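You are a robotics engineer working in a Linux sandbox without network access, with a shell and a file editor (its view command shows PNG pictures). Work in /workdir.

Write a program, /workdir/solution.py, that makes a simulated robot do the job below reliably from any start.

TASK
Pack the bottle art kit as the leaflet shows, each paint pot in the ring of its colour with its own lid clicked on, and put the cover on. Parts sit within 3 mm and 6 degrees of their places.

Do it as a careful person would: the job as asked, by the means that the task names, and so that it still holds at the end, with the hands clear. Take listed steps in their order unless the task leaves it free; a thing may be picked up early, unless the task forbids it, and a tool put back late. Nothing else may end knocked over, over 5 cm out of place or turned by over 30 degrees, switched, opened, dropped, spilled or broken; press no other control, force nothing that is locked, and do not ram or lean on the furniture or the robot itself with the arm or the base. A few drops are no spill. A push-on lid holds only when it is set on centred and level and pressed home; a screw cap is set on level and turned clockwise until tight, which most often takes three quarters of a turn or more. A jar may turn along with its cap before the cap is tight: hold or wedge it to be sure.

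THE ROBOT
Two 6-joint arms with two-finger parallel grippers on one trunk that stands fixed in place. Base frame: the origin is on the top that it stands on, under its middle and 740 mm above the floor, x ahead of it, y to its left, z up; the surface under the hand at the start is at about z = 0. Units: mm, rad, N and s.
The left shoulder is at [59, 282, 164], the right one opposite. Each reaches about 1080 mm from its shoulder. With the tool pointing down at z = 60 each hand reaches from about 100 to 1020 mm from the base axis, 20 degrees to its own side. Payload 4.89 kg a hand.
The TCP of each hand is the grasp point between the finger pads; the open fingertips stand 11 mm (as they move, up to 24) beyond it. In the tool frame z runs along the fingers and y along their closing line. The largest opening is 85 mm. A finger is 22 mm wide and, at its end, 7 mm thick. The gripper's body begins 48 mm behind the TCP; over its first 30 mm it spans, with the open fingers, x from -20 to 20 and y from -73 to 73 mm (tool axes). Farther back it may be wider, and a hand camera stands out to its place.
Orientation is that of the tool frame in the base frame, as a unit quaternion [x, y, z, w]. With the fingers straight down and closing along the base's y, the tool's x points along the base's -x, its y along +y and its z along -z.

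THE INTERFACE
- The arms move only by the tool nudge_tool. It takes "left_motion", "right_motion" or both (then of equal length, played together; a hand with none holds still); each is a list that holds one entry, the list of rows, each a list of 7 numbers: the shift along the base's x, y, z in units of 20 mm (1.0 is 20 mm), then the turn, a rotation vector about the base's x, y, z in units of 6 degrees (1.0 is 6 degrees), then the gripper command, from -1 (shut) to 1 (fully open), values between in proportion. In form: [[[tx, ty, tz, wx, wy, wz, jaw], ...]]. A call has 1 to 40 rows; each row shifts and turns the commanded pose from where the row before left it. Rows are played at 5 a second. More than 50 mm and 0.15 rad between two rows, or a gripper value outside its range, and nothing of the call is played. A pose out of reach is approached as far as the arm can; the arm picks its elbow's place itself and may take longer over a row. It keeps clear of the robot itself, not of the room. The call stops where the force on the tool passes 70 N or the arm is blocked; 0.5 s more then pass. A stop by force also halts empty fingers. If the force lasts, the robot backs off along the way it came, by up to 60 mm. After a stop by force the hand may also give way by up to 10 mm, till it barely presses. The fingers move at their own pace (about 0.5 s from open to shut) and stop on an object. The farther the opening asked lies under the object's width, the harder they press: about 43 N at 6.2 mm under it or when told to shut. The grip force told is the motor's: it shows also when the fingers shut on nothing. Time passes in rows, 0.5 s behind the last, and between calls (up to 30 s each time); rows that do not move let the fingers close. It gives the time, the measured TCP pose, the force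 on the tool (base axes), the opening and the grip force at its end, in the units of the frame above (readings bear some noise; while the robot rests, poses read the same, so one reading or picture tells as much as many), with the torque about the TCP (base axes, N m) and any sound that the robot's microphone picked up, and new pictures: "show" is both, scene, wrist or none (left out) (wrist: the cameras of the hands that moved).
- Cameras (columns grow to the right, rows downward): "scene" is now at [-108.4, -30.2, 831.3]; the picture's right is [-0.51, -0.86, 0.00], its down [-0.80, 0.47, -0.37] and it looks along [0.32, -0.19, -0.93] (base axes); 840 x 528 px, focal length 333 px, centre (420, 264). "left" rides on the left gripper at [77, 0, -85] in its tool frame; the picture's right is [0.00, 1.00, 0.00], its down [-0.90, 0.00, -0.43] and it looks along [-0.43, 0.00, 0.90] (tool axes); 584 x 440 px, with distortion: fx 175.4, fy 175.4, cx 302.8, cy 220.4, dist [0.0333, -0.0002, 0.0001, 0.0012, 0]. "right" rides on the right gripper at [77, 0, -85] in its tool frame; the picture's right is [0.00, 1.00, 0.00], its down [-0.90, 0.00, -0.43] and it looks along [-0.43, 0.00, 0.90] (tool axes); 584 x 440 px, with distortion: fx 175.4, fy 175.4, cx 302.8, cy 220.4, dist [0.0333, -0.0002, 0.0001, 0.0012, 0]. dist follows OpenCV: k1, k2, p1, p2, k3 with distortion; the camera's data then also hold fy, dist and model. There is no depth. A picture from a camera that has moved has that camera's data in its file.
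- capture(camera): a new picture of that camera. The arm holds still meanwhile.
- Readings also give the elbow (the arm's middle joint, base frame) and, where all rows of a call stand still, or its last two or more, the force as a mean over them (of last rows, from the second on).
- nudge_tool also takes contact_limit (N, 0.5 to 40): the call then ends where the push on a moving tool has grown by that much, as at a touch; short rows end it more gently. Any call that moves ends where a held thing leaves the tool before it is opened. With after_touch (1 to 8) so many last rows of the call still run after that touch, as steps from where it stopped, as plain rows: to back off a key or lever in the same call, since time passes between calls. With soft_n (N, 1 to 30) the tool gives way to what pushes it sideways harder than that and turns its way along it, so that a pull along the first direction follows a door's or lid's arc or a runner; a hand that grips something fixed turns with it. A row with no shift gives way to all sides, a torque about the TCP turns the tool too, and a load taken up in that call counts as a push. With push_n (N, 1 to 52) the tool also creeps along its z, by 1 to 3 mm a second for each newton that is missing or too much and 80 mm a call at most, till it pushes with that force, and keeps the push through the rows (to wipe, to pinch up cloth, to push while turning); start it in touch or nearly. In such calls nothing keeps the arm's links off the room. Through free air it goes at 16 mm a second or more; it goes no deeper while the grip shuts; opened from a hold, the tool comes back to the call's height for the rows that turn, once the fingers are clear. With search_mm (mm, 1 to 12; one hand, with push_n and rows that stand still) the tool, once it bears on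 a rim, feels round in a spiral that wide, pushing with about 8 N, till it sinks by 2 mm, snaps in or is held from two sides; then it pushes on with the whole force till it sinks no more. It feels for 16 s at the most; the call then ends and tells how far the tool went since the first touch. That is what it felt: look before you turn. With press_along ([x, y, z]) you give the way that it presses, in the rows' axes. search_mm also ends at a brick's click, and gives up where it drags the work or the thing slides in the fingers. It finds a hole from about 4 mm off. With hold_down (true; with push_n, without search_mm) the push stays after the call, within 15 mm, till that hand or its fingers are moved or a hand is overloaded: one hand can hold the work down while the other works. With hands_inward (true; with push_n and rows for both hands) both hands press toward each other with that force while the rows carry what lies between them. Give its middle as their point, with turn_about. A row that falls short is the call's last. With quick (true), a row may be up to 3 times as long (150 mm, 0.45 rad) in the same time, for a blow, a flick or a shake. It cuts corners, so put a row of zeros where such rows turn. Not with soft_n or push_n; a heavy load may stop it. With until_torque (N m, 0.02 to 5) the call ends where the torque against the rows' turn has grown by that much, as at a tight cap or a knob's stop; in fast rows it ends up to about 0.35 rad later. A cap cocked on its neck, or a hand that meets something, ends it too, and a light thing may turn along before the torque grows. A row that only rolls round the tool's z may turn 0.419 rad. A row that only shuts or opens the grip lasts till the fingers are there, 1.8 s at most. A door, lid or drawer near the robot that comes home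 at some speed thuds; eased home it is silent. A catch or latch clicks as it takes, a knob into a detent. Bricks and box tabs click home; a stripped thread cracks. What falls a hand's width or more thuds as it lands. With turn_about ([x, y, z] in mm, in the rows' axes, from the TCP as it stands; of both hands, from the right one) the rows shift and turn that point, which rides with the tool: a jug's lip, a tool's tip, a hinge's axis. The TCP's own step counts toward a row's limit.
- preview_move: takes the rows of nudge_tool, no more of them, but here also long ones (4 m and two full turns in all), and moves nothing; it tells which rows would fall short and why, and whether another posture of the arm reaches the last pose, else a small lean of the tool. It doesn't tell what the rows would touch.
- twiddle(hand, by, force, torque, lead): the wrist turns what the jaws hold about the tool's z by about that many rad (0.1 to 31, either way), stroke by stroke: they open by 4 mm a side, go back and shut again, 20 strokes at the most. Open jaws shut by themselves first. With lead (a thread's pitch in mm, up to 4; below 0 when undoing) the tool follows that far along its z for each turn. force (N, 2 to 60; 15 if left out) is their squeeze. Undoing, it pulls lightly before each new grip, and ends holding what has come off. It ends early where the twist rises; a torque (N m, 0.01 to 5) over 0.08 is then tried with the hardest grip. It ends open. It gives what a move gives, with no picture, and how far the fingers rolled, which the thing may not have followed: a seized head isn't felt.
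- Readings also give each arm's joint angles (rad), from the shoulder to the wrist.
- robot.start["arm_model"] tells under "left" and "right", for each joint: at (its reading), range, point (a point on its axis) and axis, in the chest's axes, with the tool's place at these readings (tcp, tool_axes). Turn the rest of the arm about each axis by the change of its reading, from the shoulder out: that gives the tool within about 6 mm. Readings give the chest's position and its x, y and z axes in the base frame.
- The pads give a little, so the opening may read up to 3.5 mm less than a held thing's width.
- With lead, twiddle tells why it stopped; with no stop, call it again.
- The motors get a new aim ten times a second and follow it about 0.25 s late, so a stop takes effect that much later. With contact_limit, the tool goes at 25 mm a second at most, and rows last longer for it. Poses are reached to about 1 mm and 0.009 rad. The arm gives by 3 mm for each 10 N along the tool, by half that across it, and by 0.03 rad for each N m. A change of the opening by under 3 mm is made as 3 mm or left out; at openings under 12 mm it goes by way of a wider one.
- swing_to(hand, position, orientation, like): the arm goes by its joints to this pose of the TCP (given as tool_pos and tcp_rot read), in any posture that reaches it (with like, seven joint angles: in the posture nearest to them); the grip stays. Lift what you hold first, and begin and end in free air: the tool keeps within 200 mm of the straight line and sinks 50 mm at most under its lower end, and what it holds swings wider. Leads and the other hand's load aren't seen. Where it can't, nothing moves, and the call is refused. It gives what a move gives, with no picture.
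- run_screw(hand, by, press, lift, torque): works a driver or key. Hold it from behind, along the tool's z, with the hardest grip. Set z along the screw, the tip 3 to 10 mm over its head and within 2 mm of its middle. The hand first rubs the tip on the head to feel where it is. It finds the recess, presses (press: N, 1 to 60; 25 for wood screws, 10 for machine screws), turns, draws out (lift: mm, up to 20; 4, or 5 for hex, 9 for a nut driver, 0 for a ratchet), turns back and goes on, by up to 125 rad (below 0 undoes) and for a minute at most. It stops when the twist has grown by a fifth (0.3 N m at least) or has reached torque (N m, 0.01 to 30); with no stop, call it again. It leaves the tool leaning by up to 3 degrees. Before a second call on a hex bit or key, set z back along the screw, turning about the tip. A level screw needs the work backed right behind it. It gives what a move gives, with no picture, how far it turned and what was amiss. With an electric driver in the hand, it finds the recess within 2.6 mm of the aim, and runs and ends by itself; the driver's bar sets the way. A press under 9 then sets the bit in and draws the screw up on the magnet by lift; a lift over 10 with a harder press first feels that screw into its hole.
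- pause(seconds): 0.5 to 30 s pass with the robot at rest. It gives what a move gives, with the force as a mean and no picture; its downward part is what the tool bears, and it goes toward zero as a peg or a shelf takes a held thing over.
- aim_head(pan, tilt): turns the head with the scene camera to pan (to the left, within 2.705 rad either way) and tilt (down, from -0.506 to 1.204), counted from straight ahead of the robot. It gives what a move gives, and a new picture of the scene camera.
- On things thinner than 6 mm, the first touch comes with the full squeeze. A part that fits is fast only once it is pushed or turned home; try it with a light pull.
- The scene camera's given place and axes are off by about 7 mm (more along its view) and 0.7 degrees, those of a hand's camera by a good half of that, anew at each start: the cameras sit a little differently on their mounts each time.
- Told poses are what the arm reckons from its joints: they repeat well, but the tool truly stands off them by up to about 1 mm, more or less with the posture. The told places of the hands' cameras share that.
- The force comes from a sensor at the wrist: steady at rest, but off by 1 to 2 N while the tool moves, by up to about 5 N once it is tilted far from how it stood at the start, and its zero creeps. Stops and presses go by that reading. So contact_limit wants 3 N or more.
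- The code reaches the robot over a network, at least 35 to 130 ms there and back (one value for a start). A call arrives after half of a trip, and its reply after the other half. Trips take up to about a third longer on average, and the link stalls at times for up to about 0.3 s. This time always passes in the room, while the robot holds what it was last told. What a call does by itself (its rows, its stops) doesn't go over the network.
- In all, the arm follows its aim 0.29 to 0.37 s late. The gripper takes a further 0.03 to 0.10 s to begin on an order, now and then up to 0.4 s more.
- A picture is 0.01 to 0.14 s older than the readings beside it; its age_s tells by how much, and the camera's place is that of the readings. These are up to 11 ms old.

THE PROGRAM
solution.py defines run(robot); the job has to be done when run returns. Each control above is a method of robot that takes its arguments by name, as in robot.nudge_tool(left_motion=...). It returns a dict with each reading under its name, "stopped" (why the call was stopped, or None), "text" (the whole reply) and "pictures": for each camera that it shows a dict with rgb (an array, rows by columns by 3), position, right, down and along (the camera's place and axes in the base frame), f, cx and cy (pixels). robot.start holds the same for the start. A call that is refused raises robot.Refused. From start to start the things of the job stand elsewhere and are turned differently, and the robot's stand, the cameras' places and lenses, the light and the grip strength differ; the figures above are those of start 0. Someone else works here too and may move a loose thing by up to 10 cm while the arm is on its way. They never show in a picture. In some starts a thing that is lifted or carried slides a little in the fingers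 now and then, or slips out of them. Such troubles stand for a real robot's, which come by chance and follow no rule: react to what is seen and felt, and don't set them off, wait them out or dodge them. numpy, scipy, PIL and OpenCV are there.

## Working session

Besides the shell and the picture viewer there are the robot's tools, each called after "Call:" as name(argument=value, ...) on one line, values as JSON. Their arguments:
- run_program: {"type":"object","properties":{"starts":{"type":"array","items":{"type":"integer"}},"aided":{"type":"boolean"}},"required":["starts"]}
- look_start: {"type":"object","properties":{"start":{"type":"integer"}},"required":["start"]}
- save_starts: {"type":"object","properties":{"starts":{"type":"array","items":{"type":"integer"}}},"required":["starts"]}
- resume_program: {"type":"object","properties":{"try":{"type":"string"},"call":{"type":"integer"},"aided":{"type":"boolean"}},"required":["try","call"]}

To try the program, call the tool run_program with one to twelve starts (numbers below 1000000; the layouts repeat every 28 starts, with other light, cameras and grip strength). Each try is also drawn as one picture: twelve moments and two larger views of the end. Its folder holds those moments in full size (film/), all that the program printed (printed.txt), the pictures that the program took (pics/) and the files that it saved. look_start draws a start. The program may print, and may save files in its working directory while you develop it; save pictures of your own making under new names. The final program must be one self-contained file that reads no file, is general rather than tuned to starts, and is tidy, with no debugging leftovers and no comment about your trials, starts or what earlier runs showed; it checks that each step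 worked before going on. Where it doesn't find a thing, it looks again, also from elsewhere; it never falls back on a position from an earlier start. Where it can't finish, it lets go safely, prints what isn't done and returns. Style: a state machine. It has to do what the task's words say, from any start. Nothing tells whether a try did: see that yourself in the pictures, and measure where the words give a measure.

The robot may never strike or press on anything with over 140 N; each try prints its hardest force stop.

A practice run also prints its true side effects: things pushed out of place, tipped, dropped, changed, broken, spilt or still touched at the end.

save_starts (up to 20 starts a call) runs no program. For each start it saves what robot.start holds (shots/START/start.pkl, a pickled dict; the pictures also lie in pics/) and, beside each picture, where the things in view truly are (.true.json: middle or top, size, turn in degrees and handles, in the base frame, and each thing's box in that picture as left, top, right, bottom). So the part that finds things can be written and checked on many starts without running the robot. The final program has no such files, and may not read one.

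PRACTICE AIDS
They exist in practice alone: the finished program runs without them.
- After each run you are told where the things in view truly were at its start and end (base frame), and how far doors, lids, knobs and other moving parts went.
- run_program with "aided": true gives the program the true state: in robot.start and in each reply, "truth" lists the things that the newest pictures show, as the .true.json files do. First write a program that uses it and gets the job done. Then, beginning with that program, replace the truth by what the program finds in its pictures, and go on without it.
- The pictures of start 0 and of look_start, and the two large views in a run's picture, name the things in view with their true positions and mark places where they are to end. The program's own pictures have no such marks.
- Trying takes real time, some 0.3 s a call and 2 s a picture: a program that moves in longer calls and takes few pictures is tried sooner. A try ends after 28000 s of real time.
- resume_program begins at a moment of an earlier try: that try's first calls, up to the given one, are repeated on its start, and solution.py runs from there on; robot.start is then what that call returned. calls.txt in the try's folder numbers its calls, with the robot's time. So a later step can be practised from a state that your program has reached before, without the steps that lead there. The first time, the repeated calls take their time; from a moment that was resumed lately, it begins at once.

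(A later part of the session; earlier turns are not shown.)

```bash
cd /workdir && cat src/p4_arm.py src/p5_fit.py
```

```text
# ---------------------------------------------------------------------------
# Moving the arms
# ---------------------------------------------------------------------------
class Trouble(Exception):
    """A step did not work out; the state machine decides how to go on."""


class Stuck(Exception):
    """The job cannot be finished."""


class Arm:
    """The right arm, which does the work, and the parking of the left one."""

    def __init__(self, robot, refused):
        self.robot, self.reading, self.refused = robot, robot.start, refused
        self.opening = FULL_OPENING
        self.heard_click = False

    def pose(self, side='right'):
        rotvec = Rotation.from_quat(self.reading[f'{side}_tcp_rot']).as_rotvec()
        return shift(self.reading[f'{side}_tool_pos']) @ turn(rotvec)

    @property
    def width(self):
        return self.reading['right_gripper_width']

    @property
    def force(self):
        return np.array(self.reading['right_ft_force'])

    def play(self, tools, side='right', **options):
        """Goes through the poses, one a row, and tells whether the call was stopped."""
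        jaw = 2 * (self.opening if side == 'right' else FULL_OPENING) / FULL_OPENING - 1
        steps = np.diff(tools[:, :3, 3], axis=0) / 20
        turns = rotvec_of(tools[1:] @ inverse(tools[:-1])) / (6 * DEG)
        rows = np.column_stack([steps, turns, np.full(len(steps), jaw)]).tolist()
        for first in range(0, len(rows), 40):
            self.reading = self.robot.nudge_tool(**{f'{side}_motion': [rows[first:first + 40]]}, **options)
            self.heard_click |= any('heard' in line and ('snap' in line or 'click' in line) for line in self.reading['text'].splitlines())
            LOG('  call', REC.n, self.pose()[:3, 3], 'F', self.force, 'w', self.width, (self.reading['stopped'] or '')[:90], [l for l in self.reading['text'].splitlines() if 'heard' in l]) if self.reading['stopped'] or 'heard' in self.reading['text'] else 0  #DBG
            if self.reading['stopped'] or gap(self.pose(side), tools[min(first + 40, len(rows))]) > 20:
                break
        return bool(self.reading['stopped'])

    def fell_short(self, tools):
        """Tells whether the arm did not get to the last of the poses, and if so notes the one that it refused."""
        misses = np.linalg.norm(tools[:, :3, 3] - self.pose()[:3, 3], axis=1) + 100 * angle_of(tools @ inverse(self.pose()))
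        if misses[-1] < 3.5 + 0.3 * np.linalg.norm(self.force):
            return False
        self.refused.append(tools[min(misses.argmin() + 1, len(tools) - 1)])
        LOG('  SHORT', REC.n, misses[-1], self.refused[-1][:3, 3], joints_for(self.refused[-1][None])[0] / DEG)  #DBG
        return True

    def follow(self, legs, step=40.0):
        """Moves through free air along legs (end pose, extra turns), pausing for a row at each corner."""
        tools = [self.pose()]
        for end, extra_turns in legs:
            if gap(tools[-1], end) > 0.3 or angle_of(end @ inverse(tools[-1])) > 0.003:
                tools += list(blend(tools[-1], end, extra_turns, step, 0.14))[int(len(tools) == 1):]
        if len(tools) > 1:
            if self.play(np.array(tools)) and 'left the tool' in self.reading['stopped']:
                raise Trouble('the load has moved in the fingers')
            if self.fell_short(np.array(tools)):
                raise Trouble('the arm was held up on its way')

    def feel(self, stages, limit):
        """Moves through stages (end pose, mm a row), but no farther than a touch; tells whether it touched."""
        tools = [self.pose()]
        for end, step in stages:
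            tools += list(blend(tools[-1], end, 0, step, 0.05))[1:]
        touched = self.play(np.array(tools), contact_limit=limit)
        if not touched and self.fell_short(np.array(tools)):
            self.play(blend(self.pose(), tools[0], 0, 10))
            raise Trouble('the arm does not reach that far')
        return touched

    def stay(self, rows=1, **options):
        return self.play(np.array([self.pose()] * (rows + 1)), **options)

    def set_opening(self, opening):
        self.opening = opening
        self.stay()

    def withdraw(self, height, along=Z):
        """Draws back in a straight line, also out of a press."""
        goal = raised(self.pose(), height, along)
        for _ in range(3):
            self.play(blend(self.pose(), goal, 0, 14))
            if gap(self.pose(), goal) < 3:
                return
        raise Trouble('the hand does not come free')

    def park_left(self):
        """Draws the left arm back and folds it upright, out of the right one's way."""
        start = self.pose('left')
        drawn = shift(430 - start[0, 3], 0, 0) @ start
        first = joints_for((MIRROR @ drawn @ MIRROR)[None])[0]
        upright = np.r_[first[0], PARKED[1:5], first[5]]
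        joints = np.vstack([np.linspace(first, upright, 18), np.linspace(upright, PARKED, 18)[1:]])
        tools = np.concatenate([blend(start, drawn, step=40), MIRROR @ link_frames(joints)[-1] @ MIRROR])
        if self.play(tools, 'left') or gap(self.pose('left'), tools[-1]) > 40:
            raise Trouble('the left arm could not be parked')


# ---------------------------------------------------------------------------
# Pictures, and fitting the outline of a known shape to their edges
# ---------------------------------------------------------------------------
class View:
    """A picture of the hand camera; `mount` is the camera's pose in the tool frame."""

    def __init__(self, picture, tool, opening, mount):
        self.image = picture['rgb'].astype(np.float32)
        self.layers = {}
        self.size = np.array(self.image.shape[1::-1])
        self.focal = np.array([picture['f'], picture.get('fy', picture['f'])])
        self.centre = np.array([picture['cx'], picture['cy']])
        self.distortion = np.array(picture.get('dist', np.zeros(5)), float)
        self.tool, self.opening = tool, opening
        self.set_mount(mount)

    def set_mount(self, mount):
        self.camera = self.tool @ mount
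        self.eye = self.camera[:3, 3]
        self.free = np.zeros(self.image.shape[:2], np.uint8)
        self.free[3:-3, 3:-3] = 1
        tip, half = fingertip(self.opening), self.opening / 2
        pad = box((-11.8, half - 1, tip - 38), (11.8, half + 9, tip + 1)).corners()
        links = np.array([(x, half + y, tip - back) for x in (-15, 15) for y, back in ((0, 25), (14, 22), (36, 46), (0, 90), (50, 90))])
        palm = box((-22, -45, -75), (24, 45, -58)).corners()
        for points in (pad, links, pad * (1, -1, 1), links * (1, -1, 1), palm):
            self.blank(carry(self.tool, points))

    def blank(self, points):
        """Marks the hull of the points as hidden."""
        points = points[(points - self.eye) @ self.camera[:3, 2] > 15]
        if len(points) > 2:
            cv2.fillConvexPoly(self.free, cv2.convexHull(np.round(self.project(points)).astype(np.int32)), 0)

    def project(self, points):
        q = (points - self.eye) @ self.camera[:3, :3]
        x, y = (q[..., i] / np.maximum(q[..., 2], 1.0) for i in (0, 1))
        r = np.minimum(x * x + y * y, 20)
        k1, k2, p1, p2, k3 = self.distortion
        gain = 1 + r * (k1 + r * (k2 + r * k3))
        return np.stack([x * gain + 2 * p1 * x * y + p2 * (r + 2 * x * x),
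                         y * gain + 2 * p2 * x * y + p1 * (r + 2 * y * y)], -1) * self.focal + self.centre

    def at_height(self, pixels, z):
        """Where the rays through the pixels meet the level z."""
        matrix = np.array([[self.focal[0], 0, self.centre[0]], [0, self.focal[1], self.centre[1]], [0, 0, 1]])
        flat = cv2.undistortPointsIter(np.array(pixels, float).reshape(-1, 1, 2), matrix, self.distortion,
                                       None, None, (cv2.TERM_CRITERIA_COUNT, 20, 0))[:, 0]
        rays = np.column_stack([flat, np.ones(len(flat))]) @ self.camera[:3, :3].T
        return self.eye + rays * (z - self.eye[2]) / np.minimum(rays[:, 2:], -1e-3)

    def lookup(self, layer, pixels):
        index = np.clip(np.round(pixels), 0, self.size - 1).astype(int)
        return layer[index[..., 1], index[..., 0]]

    def sees(self, points, solids=()):
        """Which of the points are in the picture and not behind the hand or one of the solids."""
        seen = self.lookup(self.free, self.project(points)) > 0
        if len(solids) and seen.any():
            rays = points[:, None] + unit(self.eye - points)[:, None] * RAY_STEPS[:, None]
            middle = points.mean(0)
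            reach = np.linalg.norm(rays - middle, axis=-1).max()
            for solid in solids:
                if solid.distance(middle) < reach:
                    seen &= solid.distance(rays).min(1) > 1.0
        return seen

    def find_edges(self, pixels, normals, reach):
        """Offset along each normal of the clearest edge within reach, and that edge's contrast."""
        offsets = np.arange(-reach - 2, reach + 2.01, 0.25)
        across = pixels[:, None] + normals[:, None] * offsets[:, None]
        sideways = normals[:, None, ::-1] * (1, -1)
        profile = sum(cv2.remap(self.image, (across + k * sideways).astype(np.float32), None, cv2.INTER_CUBIC,
                                borderMode=cv2.BORDER_REPLICATE) for k in (-0.9, 0, 0.9)) / 3
        slope = 4 * np.linalg.norm(gaussian_filter1d(profile, 2.0, axis=1, order=1), axis=2)
        left, middle, right = slope[:, 7:-9], slope[:, 8:-8], slope[:, 9:-7]
        offsets = offsets[8:-8]
        merit = np.sqrt(middle) * np.exp(-(offsets / reach) ** 2) * ((middle >= left) & (middle > right))
        rows, best = np.arange(len(pixels)), merit.argmax(1)
        left, middle, right = left[rows, best], middle[rows, best], right[rows, best]
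        fine = 0.125 * (left - right) / np.minimum(left - 2 * middle + right, -1e-6)
        return offsets[best] + np.clip(fine, -0.2, 0.2), np.where(merit[rows, best] > 0, middle, 0)


def told_mount(picture, tool):
    axes = np.column_stack([picture['right'], picture['down'], picture['along']])
    return inverse(tool) @ shift(picture['position']) @ turn(Rotation.from_matrix(axes).as_rotvec())


RAY_STEPS = np.array([3.0, 6, 10, 15, 21, 28, 36, 46, 58, 72, 88])


class Lines:
    """Edges that show from wherever one looks down on them: points, directions along them, weights."""

    def __init__(self, points, tangents, weights):
        self.points, self.tangents, self.weights = points, tangents, weights

    def outline(self, eye):
        return self.points, self.tangents, self.weights


def lines_of(*loops):
    """Lines from closed polygons, each given as (corners, spacing, weight)."""
    points, tangents, weights = [], [], []
    for corners, spacing, weight in loops:
        for a, b in zip(corners, np.roll(corners, -1, 0)):
            count = max(int(np.linalg.norm(b - a) / spacing), 1)
            points += [a + (b - a) * (k + 0.5) / count for k in range(count)]
            tangents += [unit(b - a)] * count
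            weights += [weight] * count
    return Lines(np.array(points), np.array(tangents), np.array(weights))


def rectangle(half_x, half_y, z=0.0, centre=(0, 0)):
    return np.array([(centre[0] + i * half_x, centre[1] + j * half_y, z) for i, j in ((1, 1), (-1, 1), (-1, -1), (1, -1))])


class Mesh:
    """A shape lofted along z through sections (z, radius or (half x, half y, squareness), paint up to the next)."""

    def __init__(self, sections, inner=(), frame=np.eye(4), around=40, crease=0.0, borders=1.0, hoops=1.0):
        angle = (np.arange(around) + 0.5) * 2 * np.pi / around
        rings, paints, sharp = [], [], []
        for (z0, size0, paint), (z1, size1, _) in zip(sections, sections[1:]):
            a, b = (np.array([z, *(size if np.ndim(size) else (size, size, 2))], float) for z, size in ((z0, size0), (z1, size1)))
            count = int(np.abs(b - a)[:3].max() / 3.5) + 1
            rings += [a + (b - a) * k / count for k in range(count)]
            paints += [paint] * count
        z, half_x, half_y, power = np.array(rings + [b]).T[..., None]
        scale = (np.abs(np.cos(angle)) ** power + np.abs(np.sin(angle)) ** power) ** (-1 / power)
        grid = carry(frame, np.stack([half_x * scale * np.cos(angle), half_y * scale * np.sin(angle), z + 0 * angle], -1))
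        turned = np.roll(grid, -1, 1)
        vector_area = np.cross(turned[1:] - grid[:-1], grid[1:] - turned[:-1]).reshape(-1, 3) / 2
        self.centres = ((grid[:-1] + grid[1:] + turned[:-1] + turned[1:]) / 4).reshape(-1, 3)
        self.normals, self.areas = unit(vector_area), np.linalg.norm(vector_area, axis=1)
        self.paints = np.repeat(paints, around)
        face = np.arange(len(self.centres)).reshape(-1, around)
        self.first = np.r_[face[:-1].ravel(), face.ravel()]
        self.second = np.r_[face[1:].ravel(), np.roll(face, -1, 1).ravel()]
        starts = np.vstack([grid[1:-1].reshape(-1, 3), turned[:-1].reshape(-1, 3)])
        ends = np.vstack([turned[1:-1].reshape(-1, 3), turned[1:].reshape(-1, 3)])
        self.points, self.tangents = (starts + ends) / 2, unit(ends - starts)
        self.lengths = np.linalg.norm(ends - starts, axis=1)
        bend = (self.normals[self.first] * self.normals[self.second]).sum(1)
        self.convex = ((self.centres[self.second] - self.centres[self.first]) * self.normals[self.first]).sum(1) < 1e-6
        self.painted = (self.paints[self.first] != self.paints[self.second]) * borders
        self.creased = (bend < 0.5) & self.convex
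        self.weights = self.lengths / 2.2 * ((self.paints[self.first] != 'metal') | (self.paints[self.second] != 'metal'))
        self.weights[:face[1:].size] *= hoops
        self.inner, self.crease = inner, crease

    def patches(self, eye):
        """Points on the visible faces with their paints, and points just outside the silhouette."""
        facing = (self.normals * unit(eye - self.centres)).sum(1)
        shown = np.cumsum(self.areas * np.maximum(facing, 0))
        faces = np.searchsorted(shown, (np.arange(90) + 0.5) / 90 * shown[-1])
        faces = faces[self.unhidden(self.centres[faces], eye)]
        rim = np.cumsum(self.lengths * (facing[self.first] * facing[self.second] < 0) * self.convex)
        edges = np.searchsorted(rim, (np.arange(40) + 0.5) / 40 * rim[-1])
        outward = unit(np.cross(self.tangents[edges], eye - self.points[edges]))
        outward *= np.sign((outward * (self.normals[self.first[edges]] + self.normals[self.second[edges]])).sum(1))[:, None]
        halo = self.points[edges] + 3.5 * outward
        return self.centres[faces], self.paints[faces], halo[self.misses(halo, eye)]

    def misses(self, points, eye):
        """Which lines of sight through the points pass the shape by."""
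        rays = points[:, None] + unit(eye - points)[:, None] * np.arange(-30, 31, 4.0)[:, None]
        return np.all([solid.distance(rays).min(1) > 1 for solid in self.inner] + [np.ones(len(points), bool)], 0)

    def outline(self, eye):
        """The edges that show from `eye` (in the shape's frame): silhouette, borders of paint and creases."""
        facing = (self.normals * unit(eye - self.centres)).sum(1)
        a, b = facing[self.first], facing[self.second]
        inside = np.minimum(a, b) > 0.15
        rim = (a * b < 0) & self.convex
        rim[rim] = self.unhidden(self.points[rim], eye, -1)
        weights = self.weights * np.maximum.reduce([rim, inside * self.painted, self.crease * (inside & self.creased)])
        chosen = np.flatnonzero(weights > 0.02)
        chosen = chosen[self.unhidden(self.points[chosen], eye)]
        return self.points[chosen], self.tangents[chosen], weights[chosen]

    def unhidden(self, points, eye, way=1):
        """Which of the points on the shape have no other part of it in front (or with way=-1, behind)."""
        rays = points[:, None] + way * unit(eye - points)[:, None] * RAY_STEPS[1:8, None]
        return np.all([solid.distance(rays).min(1) > -0.5 for solid in self.inner] + [np.ones(len(points), bool)], 0)


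class Compound:
    def __init__(self, *shapes):
        self.shapes = shapes

    def outline(self, eye):
        return [np.concatenate(column) for column in zip(*(shape.outline(eye) for shape in self.shapes))]


class Sighting:
    """A shape's outline matched with the edges in one view."""

    def __init__(self, view, shape, pose, reach, hiders=()):
        points, tangents, weights = shape.outline(carry(inverse(pose), view.eye))
        points, tangents = carry(pose, points), tangents @ pose[:3, :3].T
        seen = view.sees(points, hiders) if len(points) else np.zeros(0, bool)
        self.share = weights[seen].sum() / max(weights.sum(), 1e-9)
        self.points, self.tangents, self.weights = points[seen], tangents[seen], weights[seen]
        self.misses = self.contrast = np.zeros(0)
        self.slopes = np.zeros((0, 3))
        if seen.any():
            pixels = view.project(self.points)
            jacobian = np.stack([view.project(self.points + 0.1 * axis) - pixels for axis in np.eye(3)], -1) / 0.1
            along = np.einsum('nij,nj->ni', jacobian, self.tangents)
            normals = unit(along)[:, ::-1] * (1, -1)
            self.weights = self.weights * np.minimum(np.linalg.norm(along, axis=1), 1.2)
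            self.misses, self.contrast = view.find_edges(pixels, normals, reach)
            self.slopes = np.einsum('ni,nij->nj', normals, jacobian)
        self.trust = self.weights * self.contrast ** 2 / (self.contrast ** 2 + 8.0 ** 2)

    def rows(self, frame):
        """How the misses shrink with a small shift and turn of the shape in the given frame."""
        return np.hstack([self.slopes @ frame[:3, :3], np.cross(self.points - frame[:3, 3], self.slopes) @ frame[:3, :3]])


def traced(view, shape, pose, hiders):
    """A held shape's outline, laid on the edges that this view shows. Those across the pads count most: they move if it slides."""
    seen = Sighting(view, shape, pose, 1.5, hiders)
    clear = (seen.contrast > 6) & (np.abs(seen.misses) < 1.3)
    points = seen.points + seen.slopes * (seen.misses / np.maximum((seen.slopes ** 2).sum(1), 1e-6))[:, None]
    weights = seen.weights * np.clip(2 * np.abs(seen.tangents @ view.tool[:3, 1]), 0.12, 1)
    return Lines(carry(inverse(pose), points[clear]), seen.tangents[clear] @ pose[:3, :3], weights[clear])


def edge_match(view, shape, pose, offsets):
    """The share of the shape's outline that lies on edges, with the pose shifted by each of the offsets."""
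    points, tangents, weights = shape.outline(carry(inverse(pose), view.eye))
    points = carry(pose, points) + offsets[:, None]
    pixels = view.project(points)
    normals = unit(view.project(points + 0.1 * tangents @ pose[:3, :3].T) - pixels)[..., ::-1] * (1, -1)
    sides = [cv2.remap(view.image, (pixels + side * normals).astype(np.float32), None, cv2.INTER_LINEAR) for side in (-1, 1)]
    contrast = np.linalg.norm(sides[0] - sides[1], axis=-1) * view.lookup(view.free, pixels)
    return (contrast / (contrast + 20)) @ weights / weights.sum()


def motion(change):
    return shift(change[:3]) @ turn(change[3:])


def moved(frame, change):
    return frame @ motion(change) @ inverse(frame)


def solve(rows, misses, trust, change, spread, softness):
    """One robust least-squares step; `change` is held to zero within `spread`."""
    step = np.zeros(len(change))
    for _ in range(4):
        weights = trust / (1 + ((misses - rows @ step) / softness) ** 2)
        normal = rows.T @ (weights[:, None] * rows) + np.diag(spread ** -2.0)
        step = np.linalg.solve(normal, rows.T @ (weights * misses) - change / spread ** 2)
    return step, normal


class Fit:
    """The pose near `guess` at which the shape's outline lies best on the edges in the views.

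    spread: how far off the guess may be along (mm) and about (degrees) the axes of `frame`.
    support: the share of the visible outline that lies on an edge; length: how much of it is visible.
    """

    def __init__(self, shape, guess, views, frame, spread, hiders=(), reaches=(4, 3, 2, 1.5, 1.5)):
        spread = np.array(spread, float) * (1, 1, 1, DEG, DEG, DEG)
        self.change, self.pose = np.zeros(6), guess
        for reach in reaches:
            sightings = [Sighting(view, shape, self.pose, reach, hiders) for view in views]
            rows = np.vstack([sighting.rows(shift(self.change[:3] @ frame[:3, :3].T) @ frame) for sighting in sightings])
            misses, trust, weights, contrast = (np.concatenate([getattr(sighting, name) for sighting in sightings])
                                                for name in ('misses', 'trust', 'weights', 'contrast'))
            step, normal = solve(rows, misses, trust, self.change, spread, 0.3 * reach)
            self.change = self.change + step
            self.pose = moved(frame, self.change) @ guess
        self.length = weights.sum()
        self.share = max(sighting.share for sighting in sightings)
        self.support = weights[(np.abs(misses - rows @ step) < 0.7) & (contrast > 3.5)].sum() / max(self.length, 1e-9)
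        self.covariance = np.linalg.inv(normal)
        self.error = np.sqrt(np.diag(self.covariance))


# How the things look. The paint 'own' is the part's colour.
RING_RADIUS = 20.5
CASE_LINES = lines_of(*[(circle(RING_RADIUS / np.cos(np.pi / 48), 0, 48, well), 9, 1.0) for well in WELLS.values()],
                      (circle(13.9, 0, 32, DAUBER_HOLE), 9, 0.3), (rectangle(*POCKET_HALF, 0, POCKET), 4, 0.3),
                      (rectangle(120, 75), 4, 0.4))
BOARD_LINES = lines_of((rectangle(*BOARD.half[:2], BOARD_TOP, BOARD.pose[:2, 3]), 10, 1.0))
BOARD_LINES.weights[BOARD_LINES.points[:, 0] > -1] = 0.3        # the far edge runs along the leaflet's foot
ALONG_X = shift(0, 0, 9.5) @ turn(90 * DEG * Y)
POT_SECTIONS = [(0, 0, 'white'), (0, 12.5, 'white'), (3.6, 13.9, 'own'), (19.5, 13.9, 'white'), (21, 13.9, 'white'), (23.2, 12.2, 'white'),
                (27.4, 12.6, 'white'), (29.9, 11.2, 'white'), (29.9, 10.25, 'own'), (29.9, 0, None)]
POT.mesh = Mesh(POT_SECTIONS, POT.solids)
WHITE_POT_MESH = Mesh(POT_SECTIONS, POT.solids, borders=0.0)
LID.mesh = Mesh([(0, 0, 'own'), (0, 15.2, 'own'), (10.3, 15.6, 'own'), (10.4, 0, None)], crease=0.3)
LID_TURNED_OVER = shift(0, 0, 10.4) @ turn(np.pi * X)
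DAUBER.mesh = Mesh([(0, 0, 'sponge'), (0, 12.5, 'sponge'), (18.2, 12.5, 'wood'), (18.2, 6.85, 'wood'), (37.5, 6.85, 'wood'), (37.5, 0, None)],
                   DAUBER.solids, crease=0.4)
BRUSH.mesh = Mesh([(-80, 0, 'own'), (-80, 2.8, 'own'), (-73, 5, 'own'), (40.7, 5, 'metal'), (60, 2, 'metal'), (60, 0, None)], around=20, hoops=3.0)
BOTTLE.mesh = Mesh([(-46.4, 0, 'own'), (-46.4, (8, 19.1, 4), 'own'), (-44, (9, 21.7, 4), 'own'), (10, (9, 23, 4), 'own'), (16, (9, 21.7, 4), 'own'),
                    (20, (8.7, 18.3, 3.5), 'own'), (23, (8.6, 12, 2.5), 'own'), (24, 9.5, 'own'), (34, 7.7, 'own'), (45, 6.8, 'own'), (45, 0, None)],
                   [box((-45, -19, 1.5), (19, 19, 17.5)), rod((19, 0, 9.5), (44, 0, 9.5), 6.5)], ALONG_X)
COVER.mesh = Mesh([(-28.8, 0, 'handle'), (-28.8, (9.5, 7.65, 12), 'handle'), (28.8, (9.5, 7.65, 12), 'handle'), (28.8, 0, None)],
                  frame=shift(0, 0, 52.1) @ ALONG_X)
COVER_OUTLINE = Compound(COVER.mesh, lines_of((rectangle(123.5, 78.5, 50.7), 5, 0.3)))


def outline_of(part):
    if part.kind is COVER:
        return COVER_OUTLINE
    return WHITE_POT_MESH if (part.kind, part.colour) == (POT, 'white') else part.kind.mesh
```

```bash
cd /workdir && cat src/p6_find.py
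```

```text
# ---------------------------------------------------------------------------
# Finding things by their colours
# ---------------------------------------------------------------------------
BOARD_COLOUR = np.array([180.0, 155.0, 125.0])
HUES = {'red': (12, 0.35, 0.65), 'purple': (66, 0.25, 0.5), 'blue': (134, 0.25, 0.5),       # angle and chroma ramp
        'green': (221, 0.25, 0.5), 'yellow': (277, 0.5, 0.85), 'orange': (321, 0.45, 0.7)}


def ramp(values, low, high):
    return np.clip((values - low) / (high - low), 0, 1)


def add_layers(view, balance):
    """For each paint, how well each pixel agrees with it (0 to 1)."""
    rgb = cv2.GaussianBlur(view.image, (0, 0), 0.7) * balance + 8
    red, blue = np.log(rgb[..., 0] / rgb[..., 1]), np.log(rgb[..., 2] / rgb[..., 1])
    chroma, angle, warmth = np.hypot(red, blue), np.arctan2(blue, red) / DEG, red - blue

    def against_surroundings(level):
        small = cv2.resize(np.clip(level, 0, 255).astype(np.uint8), None, fx=0.25, fy=0.25, interpolation=cv2.INTER_AREA)
        hidden = cv2.resize(view.free, small.shape[::-1], interpolation=cv2.INTER_NEAREST) == 0
        small[hidden] = np.median(small[~hidden])
        return level / np.maximum(cv2.resize(cv2.medianBlur(small, 29), level.shape[::-1]), 1)

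    light, pale = against_surroundings(rgb.max(2)), against_surroundings(rgb.min(2))
    layers = {name: ramp(np.abs((angle - hue + 180) % 360 - 180), 28, 16) * ramp(chroma, low, high)
              for name, (hue, low, high) in HUES.items()}
    neutral = ramp(chroma, 0.3, 0.15)
    layers['white'] = ramp(pale, 1.05, 1.35) * neutral
    layers['black'] = ramp(light, 0.62, 0.42) * ramp(chroma, 0.35, 0.2)
    layers['sponge'] = ramp(light, 0.8, 0.6) * ramp(light, 0.2, 0.32) * ramp(warmth, 0.38, 0.22) * ramp(chroma, 0.4, 0.3)
    layers['wood'] = ramp(warmth, 0.12, 0.25) * ramp(chroma, 0.55, 0.4) * ramp(np.abs((angle - 305 + 180) % 360 - 180), 40, 25)
    layers['handle'] = ramp(light, 0.92, 0.72) * ramp(red, 0.12, 0.22) * ramp(chroma, 0.7, 0.5) * ramp(blue, 0.1, 0)
    layers['metal'] = ramp(warmth, 0.36, 0.2) * ramp(chroma, 0.4, 0.3)
    view.layers = {name: layer.astype(np.float16) for name, layer in layers.items()}


def colour_balance(views):
    """Gains that give the board its usual colour; most of the table in front of the robot is board."""
    points = np.array([(x, y, BOARD_TOP) for x in range(200, 480, 12) for y in range(-420, 220, 12)], float)
    colours = np.vstack([view.lookup(view.image, view.project(points[view.sees(points)])) for view in views]) + 1
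    warmth = np.log(colours[:, 0] / colours[:, 2])
    board = colours[(warmth > np.percentile(warmth, 45)) & (warmth < np.percentile(warmth, 90))]
    gains = BOARD_COLOUR / np.median(board, 0)
    return (gains / gains[1]).astype(np.float32)


def find_board(views):
    points = []
    for view in views:
        solid = cv2.erode(((view.layers['wood'] > 0.6) * view.free).astype(np.uint8), np.ones((5, 5)))
        rows, columns = np.nonzero(solid[::4, ::4])
        spots = view.at_height(4 * np.column_stack([columns, rows]), BOARD_TOP) if len(rows) else np.zeros((0, 3))
        points.append(spots[np.linalg.norm(spots[:, :2] - view.eye[:2], axis=1) < 260])
    points = np.vstack(points)
    best = None
    for yaw in np.arange(-8, 8.1, 1) * DEG:
        local = carry(turn(-yaw * Z), points)
        cells = np.histogram2d(local[:, 0], local[:, 1], (np.arange(0, 700, 4), np.arange(-800, 640, 4)))[0] > 0
        filled = cv2.boxFilter(cv2.dilate(cells.astype(np.float32), np.ones((3, 3))), -1, (215, 85), borderType=cv2.BORDER_CONSTANT)
        filled = cv2.GaussianBlur(filled, (0, 0), 2)
        i, j = np.unravel_index(filled.argmax(), filled.shape)
        if best is None or filled.max() > best[0]:
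            best = filled.max(), turn(yaw * Z) @ shift(4 * i + 2 + BOARD.half[0], 4 * j - 798, 0)
    return fit_board(best[1], views) if best[0] > 0.4 else None


def fit_board(guess, views):
    return Fit(BOARD_LINES, guess, views, guess @ BOARD.pose, (20, 20, 0.01, 0.01, 0.01, 3), reaches=(12, 9, 6, 4, 3, 2, 2)).pose


def find_leaflet(board, views):
    """How far to the left of the board's middle the leaflet stands: its paper is warmer in colour than the table."""
    steps, tints = np.arange(-400, 401, 4.0), []
    for y in steps:
        points = carry(board @ LEAFLET_LEAN, [(0, y, up) for up in range(30, 90, 6)])
        colours = np.vstack([view.lookup(view.image, view.project(points[view.sees(points)]))
                             for view in views if np.linalg.norm(view.eye - points[0]) < 380] + [np.zeros((1, 3))]) + 5
        tints.append(np.median(np.log(colours[:, 0] / colours[:, 1])))
    tints = np.clip(tints, *np.percentile(tints, (20, 70)))
    return steps[np.convolve(tints - tints.mean(), np.ones(int(LEAFLET_WIDTH / 4) + 1), 'same').argmax()]


def own_paint(thing):
    return {DAUBER: 'sponge', COVER: 'handle', CASE: 'yellow'}.get(thing.kind, thing.colour)


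def colour_match(thing, view, pose, offsets):
    """How well the view's colours bear out the thing at the pose, shifted by each of the offsets."""
    def mean(paint, points):
        if not len(points):
            return 0.0
        pixels = view.project(carry(pose, points) + offsets[:, None])
        seen = view.lookup(view.free, pixels)
        return (view.lookup(view.layers[paint], pixels) * seen).sum(1, float) / np.maximum(seen.sum(1), 0.5 * len(points))

    if thing.kind is CASE:
        return sum(mean(colour, circle(17.8, 0, 20, well)) - mean(colour, circle(24, 0, 20, well))
                   for colour, well in WELLS.items()) / len(WELLS)
    points, paints, halo = thing.kind.mesh.patches(carry(inverse(pose), view.eye))
    own = own_paint(thing)
    mine = np.isin(paints, ('own', own))
    score = mean(own, points[mine]) - mean(own, halo)
    if mine.all():
        return score
    other = paints[~mine][0]
    score = 0.75 * score + 0.25 * mean(other, points[~mine]) - 0.35 * mean(own, points[~mine])
    if thing.kind in (POT, DAUBER) and thing.missed_at:         # after a fall only a pot's bottom or the dauber's handle may stand out
        score = np.maximum(score, 0.75 * (mean(other, points[~mine]) - mean(other, halo) - 0.5 * mean(other, points[mine])))
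    return score


def attitudes(kind):
    """The ways in which a thing of this kind may rest, and the point of it at the middle of its own colour."""
    def around(count, tilt=0, span=360):
        return [tipped(k * span / count, tilt) for k in range(count)]
    return {POT: (around(1) + around(16, 90), (0, 0, 16)), LID: (around(1) + around(4, 28), (0, 0, 8)),
            DAUBER: (around(1) + around(12, 100), (0, 0, 8)), BRUSH: (around(60, 90), (0, 0, -19)),
            BOTTLE: (around(24), (-8, 0, 12)), COVER: (around(12, span=180), (0, 0, 67)),
            CASE: (around(60), (*WELLS['yellow'], 0))}[kind]


def resting(world, kind, pose):
    """The pose, raised or lowered so that the thing stands on what is under its middle."""
    if kind in (CASE, COVER):
        level = BOARD_TOP
    else:
        level = world.ground(carry(pose, kind.middle[None]))[0]
        level += RACK_HEIGHT * (kind is BRUSH and level == BOARD_TOP)
        if kind is LID and tilt_of(pose) > 0.2:
            level = 0.0
    return raised(pose, level - carry(pose, kind.skin)[:, 2].min())


def hiders_of(world, seen):
    """What may stand between the camera and a thing. The cover is clear but for its handle, and the case's cradles hide its foam."""
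    solids = [solid for thing in world.things() if thing is not seen for solid in thing.solids()[thing.kind is COVER:]]
    return solids + [cradle.at(seen.pose) for cradle in CRADLES if seen.kind is CASE]


def best_views(world, thing, views, place, count=4):
    """The views that show the place best."""
    solids = ROBOT_BODY + world.fixtures + world.part(COVER, 'clear').solids()[:thing.kind is not COVER]
    around = circle(10, 0, 6) + place
    rated = []
    for view in views:
        steepness = unit(view.eye - place)[2]
        if steepness > 0.55 and view.sees(around).all():
            ray = np.linspace(place + 12 * unit(view.eye - place), view.eye, 24)
            if min(solid.distance(ray).min() for solid in solids) > 0:
                rated.append((steepness / np.linalg.norm(view.eye - place), view))
    return [view for _, view in sorted(rated, key=lambda item: -item[0])[:count]]


def proposals(world, thing, views, paint, rises=(0,)):
    """Free places where patches of the paint show, the likeliest first; at the thing's usual height plus the rises."""
    height = {CASE: 30, COVER: 76, BRUSH: 24}.get(thing.kind, 20)
    spots, nearby = [np.zeros((0, 3))], []
    for view in views:
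        mask = ((view.layers[paint] > 0.45) * view.free).astype(np.uint8)
        nearby.append(cv2.dilate(view.layers[paint].astype(np.float32), np.ones((11, 11))))
        _, _, stats, centres = cv2.connectedComponentsWithStats(cv2.morphologyEx(mask, cv2.MORPH_CLOSE, np.ones((3, 3))))
        keep = np.flatnonzero((stats[1:, 4] > 14) & (stats[1:, 4] < 12000)) + 1
        if len(keep):
            places = np.vstack([view.at_height(centres[keep[np.argsort(-stats[keep, 4])]], height + rise) for rise in rises])
            spots.append(places[np.linalg.norm(places[:, :2] - view.eye[:2], axis=1) < 300])
    spots = np.vstack(spots)
    if not len(spots):
        return []
    taken = [(solid, -8) for solid in world.fixtures + ROBOT_BODY + [cloth.at(world.board) for cloth in CLOTHS]]
    taken += [(cradle.at(world.case.pose), 2) for cradle in CRADLES if paint == 'wood']
    taken += [(solid, -1) for other in world.things() if other not in (thing, world.case) for solid in other.solids()]
    spots = spots[np.all([solid.distance(spots) > limit for solid, limit in taken] + [WORK_AREA.at(world.board).distance(spots) < 0], 0)]
    weights = np.array([view.sees(spots) * unit(view.eye - spots)[:, 2] ** 3 for view in views])
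    votes = np.array([view.lookup(layer, view.project(spots)) for view, layer in zip(views, nearby)])
    chosen = []
    for place in spots[np.argsort(-(votes * weights).sum(0) / (weights.sum(0) + 0.1))]:
        if all(np.linalg.norm(place - other) > 12 for other in chosen):
            chosen.append(place)
    return chosen[:100]


def grid(half, step):
    steps = np.arange(-half, half + 0.01, step)
    return np.array([(x, y, 0.0) for x in steps for y in steps])


def slide_to_match(thing, views, poses, offsets):
    """The best of the poses and offsets by colour, as (score, pose)."""
    scores = np.array([np.mean([colour_match(thing, view, pose, offsets) for view in views], 0) for pose in poses])
    i, j = np.unravel_index(scores.argmax(), scores.shape)
    return scores[i, j], shift(offsets[j]) @ poses[i]


def turned_about_middle(kind, pose, angles):
    middle = shift(carry(pose, kind.middle))
    return [moved(middle, np.r_[0, 0, 0, 0, 0, angle * DEG]) @ pose for angle in angles]


def candidates(world, thing, views):
    """Poses at which the views' colours may show the thing, as (score, pose, views), best first."""
    kind = thing.kind
    turns, anchor = attitudes(kind)
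    found = []
    for place in proposals(world, thing, views, own_paint(thing)):
        shown = best_views(world, thing, views, place)
        if shown:
            poses = [resting(world, kind, shift(place) @ attitude @ shift(-np.array(anchor))) for attitude in turns]
            offsets = np.vstack([grid(12, 3) - height * Z for height in ((0, RACK_HEIGHT) if kind is BRUSH else (0,))])
            matches = [slide_to_match(thing, shown[:3], [pose], offsets) for pose in poses]
            for score, pose in sorted(matches, key=lambda match: -match[0])[:1 + 3 * (kind in (POT, BOTTLE))] + matches[:1]:
                if score > 0.12:
                    step = 360 / len(turns) / 3
                    angles = (0,) if kind.round and tilt_of(pose) < 0.6 else (-step, 0, step)
                    showing = best_views(world, thing, views, carry(pose, anchor)) or shown
                    nearby = turned_about_middle(kind, pose if kind is BRUSH else resting(world, kind, pose), angles)
                    found.append((*slide_to_match(thing, showing, nearby, grid(3, 1.5)), showing))
    return most_distinct(found)


def most_distinct(found):
    """Of (score, pose, views) that are alike, the best; best first."""
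    distinct = []
    for score, pose, shown in sorted(found, key=lambda item: -item[0]):
        if all(np.abs(pose - other)[:3, :3].max() > 0.4 or gap(pose, other) > 5 for _, other, _ in distinct):
            distinct.append((score, pose, shown))
    return distinct


def tumbles(kind):
    """Attitudes in which a part may have come to lie on other things after a fall."""
    tilts = {LID: (0, 30, 60, 90), BRUSH: (76, 90, 104), BOTTLE: (0, 35), COVER: (0,)}.get(kind, range(0, 181, 30))
    for tilt in tilts:
        count = 40 if kind is BRUSH else max(round(12 * np.sin(tilt * DEG)), 1)
        for k, yaw in itertools.product(range(count), range(0, 1 if kind.round else 360 // len(kind.spins), 30)):
            yield tipped(k * 360 / count, tilt) @ tipped(yaw)


def cube(half, step):
    return np.vstack([grid(half, step) + z * Z for z in np.arange(-half, half + 0.01, step)])


def tumbled_fits(world, part, views):
    """Fits of a part that may lie any way and at any height, as (fit, views)."""
    kind, found = part.kind, []
    marks = [(own_paint(part), attitudes(kind)[1])] + {POT: [('white', (0, 0, 0))], DAUBER: [('wood', (0, 0, 25))]}.get(kind, [])
    for paint, anchor in marks:
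        for place in proposals(world, part, views, paint, range(-6, 50, 8))[:24 if paint == 'wood' else 12]:
            shown = best_views(world, part, views, place)
            if len(shown) > 1:
                poses = [shift(place) @ attitude @ inverse(shift(anchor)) for attitude in tumbles(kind)]
                matches = [(*slide_to_match(part, shown, [pose], cube(8, 4)), shown) for pose in poses]
                found += sorted(matches, key=lambda match: -match[0])[:8]
    for _, pose, shown in most_distinct(found)[:3 if kind is COVER else 16]:
        for angle in np.array((12, 12, 7, 7, 4)) / (1 + (kind is BRUSH)):
            frame = shift(carry(pose, marks[0][1]))
            rocked = [moved(frame, np.r_[0, 0, 0, angle * DEG * axis]) @ pose for axis in (0 * X, X, -X, Y, -Y, Z, -Z)]
            pose = slide_to_match(part, shown, rocked, cube(1.5, 1.5))[1]
        guesses, frame, hiders = [pose], shift(carry(pose, marks[0][1])), hiders_of(world, part)
        if kind is COVER:           # its handle tells all but the roll
            pose = Fit(COVER.mesh, pose, shown, frame, (4, 4, 4, 8, 8, 8), hiders).pose
            level = moved(frame, np.r_[0, 0, 0, rotvec_of(swing(pose[:3, 1], unit(np.cross(Z, pose[:3, 0]))))]) @ pose
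            guesses = [moved(frame, np.r_[0, 0, 0, roll * DEG * pose[:3, 0]]) @ level for roll in range(-16, 17, 2)]
        reaches = (2.5, 2, 1.5, 1.5) if kind is COVER else (5, 4, 4, 3, 3, 2, 2, 1.5, 1.5)
        fit = max((Fit(outline_of(part), guess, shown, frame, (4, 4, 4, 12, 12, 12), hiders, reaches) for guess in guesses),
                  key=lambda fit: fit.support)
        if not floats(world, part, fit.pose):
            yield fit, shown


def fit_resting(world, part, pose, views, slack=3.0):
    """Fits a part that lies about; it counts as standing flat unless the edges tell otherwise."""
    kind, hiders = part.kind, hiders_of(world, part)
    frame = shift(carry(pose, kind.middle))
    lean = {LID: 15, COVER: 2, BRUSH: 2, BOTTLE: 4}.get(kind, 6)
    fit = Fit(outline_of(part), pose, views, frame, (slack, slack, 3, lean, lean, 6), hiders, (4, 3, 3, 2, 2, 1.5, 1.5))
    if kind is not BRUSH and tilt_of(fit.pose) < 50 * DEG:
        frame = shift(carry(fit.pose, kind.middle))
        level = resting(world, kind, frame @ swing(fit.pose[:3, 2], Z) @ inverse(frame) @ fit.pose)
        flat = Fit(outline_of(part), level, views, frame, (slack, slack, 0.4, 0.01, 0.01, 6 * (not kind.round) + 0.01), hiders)
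        if flat.support > fit.support - (0.03 if kind is COVER else 0.08):
            return flat
    return fit


def collides(world, part, pose):
    """Whether the part, at this pose, would reach into another thing. The cover is hollow, and may have fallen over things."""
    if part.kind is COVER and part.missed_at:
        return False
    core = carry(pose, part.kind.middle + 0.6 * (part.kind.skin - part.kind.middle))
    local = carry(inverse(world.case.pose), core)
    beside_wells = np.linalg.norm(local[:, None, :2] - [*WELLS.values(), DAUBER_HOLE], axis=2).min(1) > 15
    return (any((solid.distance(local[beside_wells]) < 0).any() for solid in CASE_BODY)
            or any(solid.distance(core).min() < 0 for other in world.parts if other is not part for solid in other.solids()))


def floats(world, part, pose):
    """Whether the part, at this pose, would have nothing to lie on."""
    skin = carry(pose, np.vstack([solid.skin(6) for solid in part.kind.solids]))
    return min(solid.distance(skin).min() for solid in world.space(part).loose) > 3.5


def fit_seated(world, part, pose, views):
    """Fits a part that sits in a seat of the case, where it has little play sideways."""
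    frame = shift(carry(pose, part.kind.middle)) @ turn(rotvec_of(world.case.pose))
    spread = {BRUSH: (3, 0.7, 0.7, 0.01, 1, 1), BOTTLE: (1, 1, 2, 2, 1.5, 1.5), COVER: (1.5, 1.5, 2, 1, 1, 1)}.get(part.kind, (0.5, 0.5, 2, 1, 1, 0.01))
    return Fit(outline_of(part), pose, views, frame, spread, hiders_of(world, part))


def fills_seat(part, views, pose):
    """Whether the colours bear out a pot or a lid in the case, where rings mimic their outlines: an open pot has a pale rim."""
    pot = pose @ shift(0, 0, -LID_SEAT * (part.kind is LID))
    rim, mouth = carry(pot, circle(11, 30, 24)), carry(pot, np.vstack([circle(radius, 30, 12) for radius in (3, 6, 8)]))
    own = np.mean([view.lookup(view.layers[part.colour], view.project(mouth)) for view in views])
    palest = [[np.median(view.lookup(view.image, view.project(points)).min(1)) + 5 for points in (rim, mouth)] for view in views]
    is_open = np.median([a / b for a, b in palest]) > 1.3
    return (own > 0.35 or part.colour == 'black') and (is_open == (part.kind is POT) or part.colour == 'white')


def check_seated(world, part, pose, views):
    """A part that was put into its seat as the views show it, as (borne out, fit)."""
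    fit = fit_seated(world, part, pose, views)
    if part.kind not in (POT, LID):
        return fit.support > 0.45, fit
    shown = best_views(world, part, views, carry(pose, (0, 0, part.kind.skin[:, 2].max())))
    return not shown or fills_seat(part, shown, fit.pose), fit


def seats(world, part):
    """The seats of the case in which the part may have come to sit."""
    if part.kind is POT:
        return [world.case.pose @ shift(*well, -WELL_DEPTH) for colour, well in WELLS.items() if not world.part(POT, colour).packed]
    return [world.case.pose @ part.place] if part.kind is not LID or world.part(POT, part.colour).packed else []


def identify(world, parts, views, least=0.5):
    """Gives those of the parts that the views show with `least` support their poses; big ones first, as they rule places out."""
    for kinds in ((COVER,), (BOTTLE, BRUSH), (POT, LID), (DAUBER,)):
        offers = []
        for part in (part for part in parts if part.kind in kinds):
            fits = [(fit_resting(world, part, pose, shown), shown, 0.0)
                    for _, pose, shown in candidates(world, part, views)[:24 if part.colour == 'white' else 8]]
            fits += [(fit, shown, 0.08) for fit, shown in tumbled_fits(world, part, views)] if part.missed_at else []
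            for fit, shown, handicap in fits:
                doubts = sum(np.linalg.norm(carry(fit.pose, part.kind.middle) - place) < 10 for place in part.missed_at)
                colour = slide_to_match(part, shown, [fit.pose], grid(0, 1))[0]
                offers.append((colour, fit.support - handicap - 0.1 * min(doubts, 2), part, fit.pose, False))
            for seat in seats(world, part) if world.surveyed else ():
                shown = best_views(world, part, views, carry(seat, part.kind.middle) + 10 * Z)
                if shown:
                    fit = fit_seated(world, part, seat, shown)
                    if part.kind is POT or part.kind is LID and part.colour != 'white':
                        offers.append((0.7 * fills_seat(part, shown, fit.pose), fit.support, part, fit.pose, True))
                    else:
                        offers.append((slide_to_match(part, shown, [fit.pose], grid(0, 1))[0] + 0.3, fit.support - 0.15, part, fit.pose, True))
        world.offers += offers  #DBG
        for colour, support, part, pose, seated in sorted(offers, key=lambda offer: -offer[0] - 1.5 * offer[1]):
            if part.pose is None and colour > 0.2 and support > least and (seated or not collides(world, part, pose)):
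                part.pose = pose
                LOG('found', str(part), colour, support, part.middle(), 'tilt', tilt_of(pose) / DEG, seated, TRUE(part))  #DBG


def sight_case(world, view, guess):
    """The case as one view shows it, where the guess may be off by a finger's width; None if it is not borne out."""
    offsets = np.vstack([grid(18, 2) + z * Z for z in range(-15, 16, 3)])
    rocked = [moved(shift(guess[:3, 3]), np.r_[0, 0, 0, 0, angle * DEG, 0]) @ guess for angle in (-4, 0, 4)]
    pose = slide_to_match(world.case, [view], rocked, offsets)[1]
    fit = Fit(CASE_LINES, pose, [view], pose, (4, 4, 6, 3, 3, 3), hiders_of(world, world.case), (3, 3, 2.5, 2.5, 2, 2, 1.5, 1.5))
    return fit if fit.support > 0.7 else None


def calibrate(world, told, close_views, far_views):
    """How the camera truly sits on the hand, and the case's pose, from views of the case with the hand turned.

    None if too few of the views show the case clearly.
    """
    guess, sights = world.case.pose, []
    for view, slack in [(view, 0.15) for view in close_views] + [(view, 0.8) for view in far_views]:
        fit = view.sees(carry(guess, [(*well, 0) for well in WELLS.values()])).sum() >= 4 and sight_case(world, view, guess)
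        if fit:
            noise = fit.covariance + np.diag(np.array([slack] * 3 + [0.1 * DEG] * 3) ** 2)
            sights.append((view, fit.pose, np.linalg.cholesky(np.linalg.inv(noise)).T))
    if sum(view in close_views for view, _, _ in sights) < 3:
        return None
    foot = np.array([(x, y, -FOAM_TOP) for x in np.linspace(-126, 126, 9) for y in np.linspace(-81, 81, 82)])
    on_board = world.ground(carry(sights[0][1], foot), with_case=False) > 0

    def misfit(change):
        mount, case = told @ motion(change[:6]), guess @ motion(change[6:])
        errors = [inverse(case) @ view.tool @ mount @ inverse(view.camera) @ pose for view, pose, _ in sights]
        sunk = np.percentile(carry(case, foot[on_board])[:, 2] - BOARD_TOP, 50 if tilt_of(case) < 1.2 * DEG else 0)
        return np.concatenate([change[:6] / ([5.0] * 3 + [0.4 * DEG] * 3), [sunk / 0.3]]
                              + [weigh @ np.r_[error[:3, 3], rotvec_of(error)] for error, (_, _, weigh) in zip(errors, sights)])

    change = least_squares(misfit, np.zeros(12), loss='soft_l1', f_scale=2, x_scale=[1, 1, 1, DEG, DEG, DEG] * 2).x
    LOG('calibrated', len(sights), change[:3], change[3:6] / DEG, np.abs(misfit(change)).max())  #DBG
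    return told @ motion(change[:6]), guess @ motion(change[6:])


# ---------------------------------------------------------------------------
# Keeping track of things that have been found
# ---------------------------------------------------------------------------
def track_case(world, view, covered=False):
    """Brings the case's pose up to date; tells whether the view bears it out. Through the cover its edges are faint."""
    case, least = world.case, 0.5 if covered else 0.65
    fit = Fit(CASE_LINES, case.pose, [view], case.pose, (1.5, 1.5, 1, 1, 1, 1), hiders_of(world, case), (2.5, 2, 1.5, 1.5))
    if fit.support < least + 0.15:
        farther = sight_case(world, view, case.pose)
        fit = farther if farther and farther.support > fit.support + 0.05 else fit
    LOG('  case', fit.support, fit.length, (lambda d: np.r_[d[:3, 3], rotvec_of(d) / DEG])(inverse(case.pose) @ fit.pose))  #DBG
    if fit.support > least:
        world.set_case(fit.pose)
    return fit.support > least


def refit(world, part, view):
    """A loose part's pose as one more view shows it, as (borne out, fit)."""
    pose = slide_to_match(part, [view], [part.pose], grid(6, 1.5))[1]
    frame = shift(part.middle())
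    lean = 0.01 if tilt_of(part.pose) < 0.5 * DEG else 1.5
    spread = (2.5, 2.5, 0.4 + lean / 3, lean, lean, 0.01 if part.kind.round and tilt_of(part.pose) < 0.5 * DEG else 3)
    fits = [Fit(outline_of(part), guess, [view], frame, spread, hiders_of(world, part)) for guess in (part.pose, pose)]
    fit = fits[1] if fits[1].support > fits[0].support + 0.03 else fits[0]
    skin, ray = carry(fit.pose, part.kind.skin), view.eye - carry(fit.pose, part.kind.middle)
    sunk = world.ground(skin, with_case=False).min() - skin[:, 2].min()
    fit.pose = raised(fit.pose, max(sunk, 0), ray / ray[2])
    colour = slide_to_match(part, [view], [fit.pose], grid(0, 1))[0]
    return fit.support + colour / 2 > 0.62, fit


SWINGS = [0] + [sign * angle for angle in (4, 9, 15, 22, 29, 36, 44) for sign in (1, -1)]      # degrees, of a part between the pads


class Hold:
    """How a part sits in the hand: its pose in the tool frame, and its outline as the camera saw it there."""

    def __init__(self, world, part, width, view, guess):
        self.world, self.part, self.width = world, part, width
        self.pads = shift(0, 0, fingertip(width) - 6)
        hiders = hiders_of(world, part)
        fit = Fit(outline_of(part), view.tool @ guess, [view], view.tool @ self.pads, (0.5, 0.15, 0.35, 0.2, 0.4, 0.4), hiders, (2.5, 2, 1.5, 1.5))
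        self.pose = inverse(view.tool) @ fit.pose
        self.outline = traced(view, outline_of(part), fit.pose, hiders)
        if len(self.outline.points) < 15:
            self.pose, self.outline = guess, outline_of(part)
        self.first_pose = self.pose
        LOG('  hold', fit.support, fit.length, fit.change * (1, 1, 1, 57, 57, 57))  #DBG

    def has_slid(self):
        change = inverse(self.pads) @ self.pose @ inverse(self.first_pose) @ self.pads
        return np.linalg.norm(change[:3, 3]) > 1.6 or angle_of(change) > 5 * DEG

    def measure(self, view, seated):
        """Follows the part if it has slid or swung between the pads; tells whether the view shows it."""
        part, frame, pose = self.part, view.tool @ self.pads, view.tool @ self.pose
        hiders = hiders_of(self.world, part)
        firm = slid = Fit(self.outline, pose, [view], frame, (0.3, 0.2, 0.3, 0.1, 0.3, 0.3), hiders, (1.5, 1.5))
        if firm.support < (0.5 if seated else 0.75):
            slides = np.array([x * frame[:3, 0] + z * frame[:3, 2] for x in range(-14, 15) for z in range(-8, 13)])
            swung = [moved(frame, np.r_[0, 0, 0, 0, angle * DEG, 0]) @ pose for angle in SWINGS]
            scores = np.array([edge_match(view, self.outline, each, slides) + 0.3 * colour_match(part, view, each, slides) for each in swung])
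            guesses = [shift(slides[row.argmax()]) @ each for row, each in zip(scores, swung)]
            guesses = [pose, guesses[0]] + [guesses[i] for i in np.argsort(-scores.max(1))[:2] if i]
            fits = [Fit(self.outline, guess, [view], frame, (2, 0.2, 2, 0.2, 2, 0.6), hiders, (2.5, 2, 1.5, 1.5)) for guess in guesses]
            slid = max(fits, key=lambda fit: fit.support - 0.004 * angle_of(fit.pose @ inverse(pose)) / DEG)
        self.dbg = firm, slid  #DBG
        LOG('  held', firm.support, firm.length, '| loose', slid.support, (lambda d: np.r_[d[:3, 3], rotvec_of(d) / DEG])(inverse(frame) @ slid.pose @ inverse(pose) @ frame), 'SLID' * int(slid.support > firm.support + 0.2))  #DBG
        if slid.support > firm.support + 0.2:
            self.pose = inverse(view.tool) @ slid.pose
        return max(firm.support, slid.support) > 0.4
```

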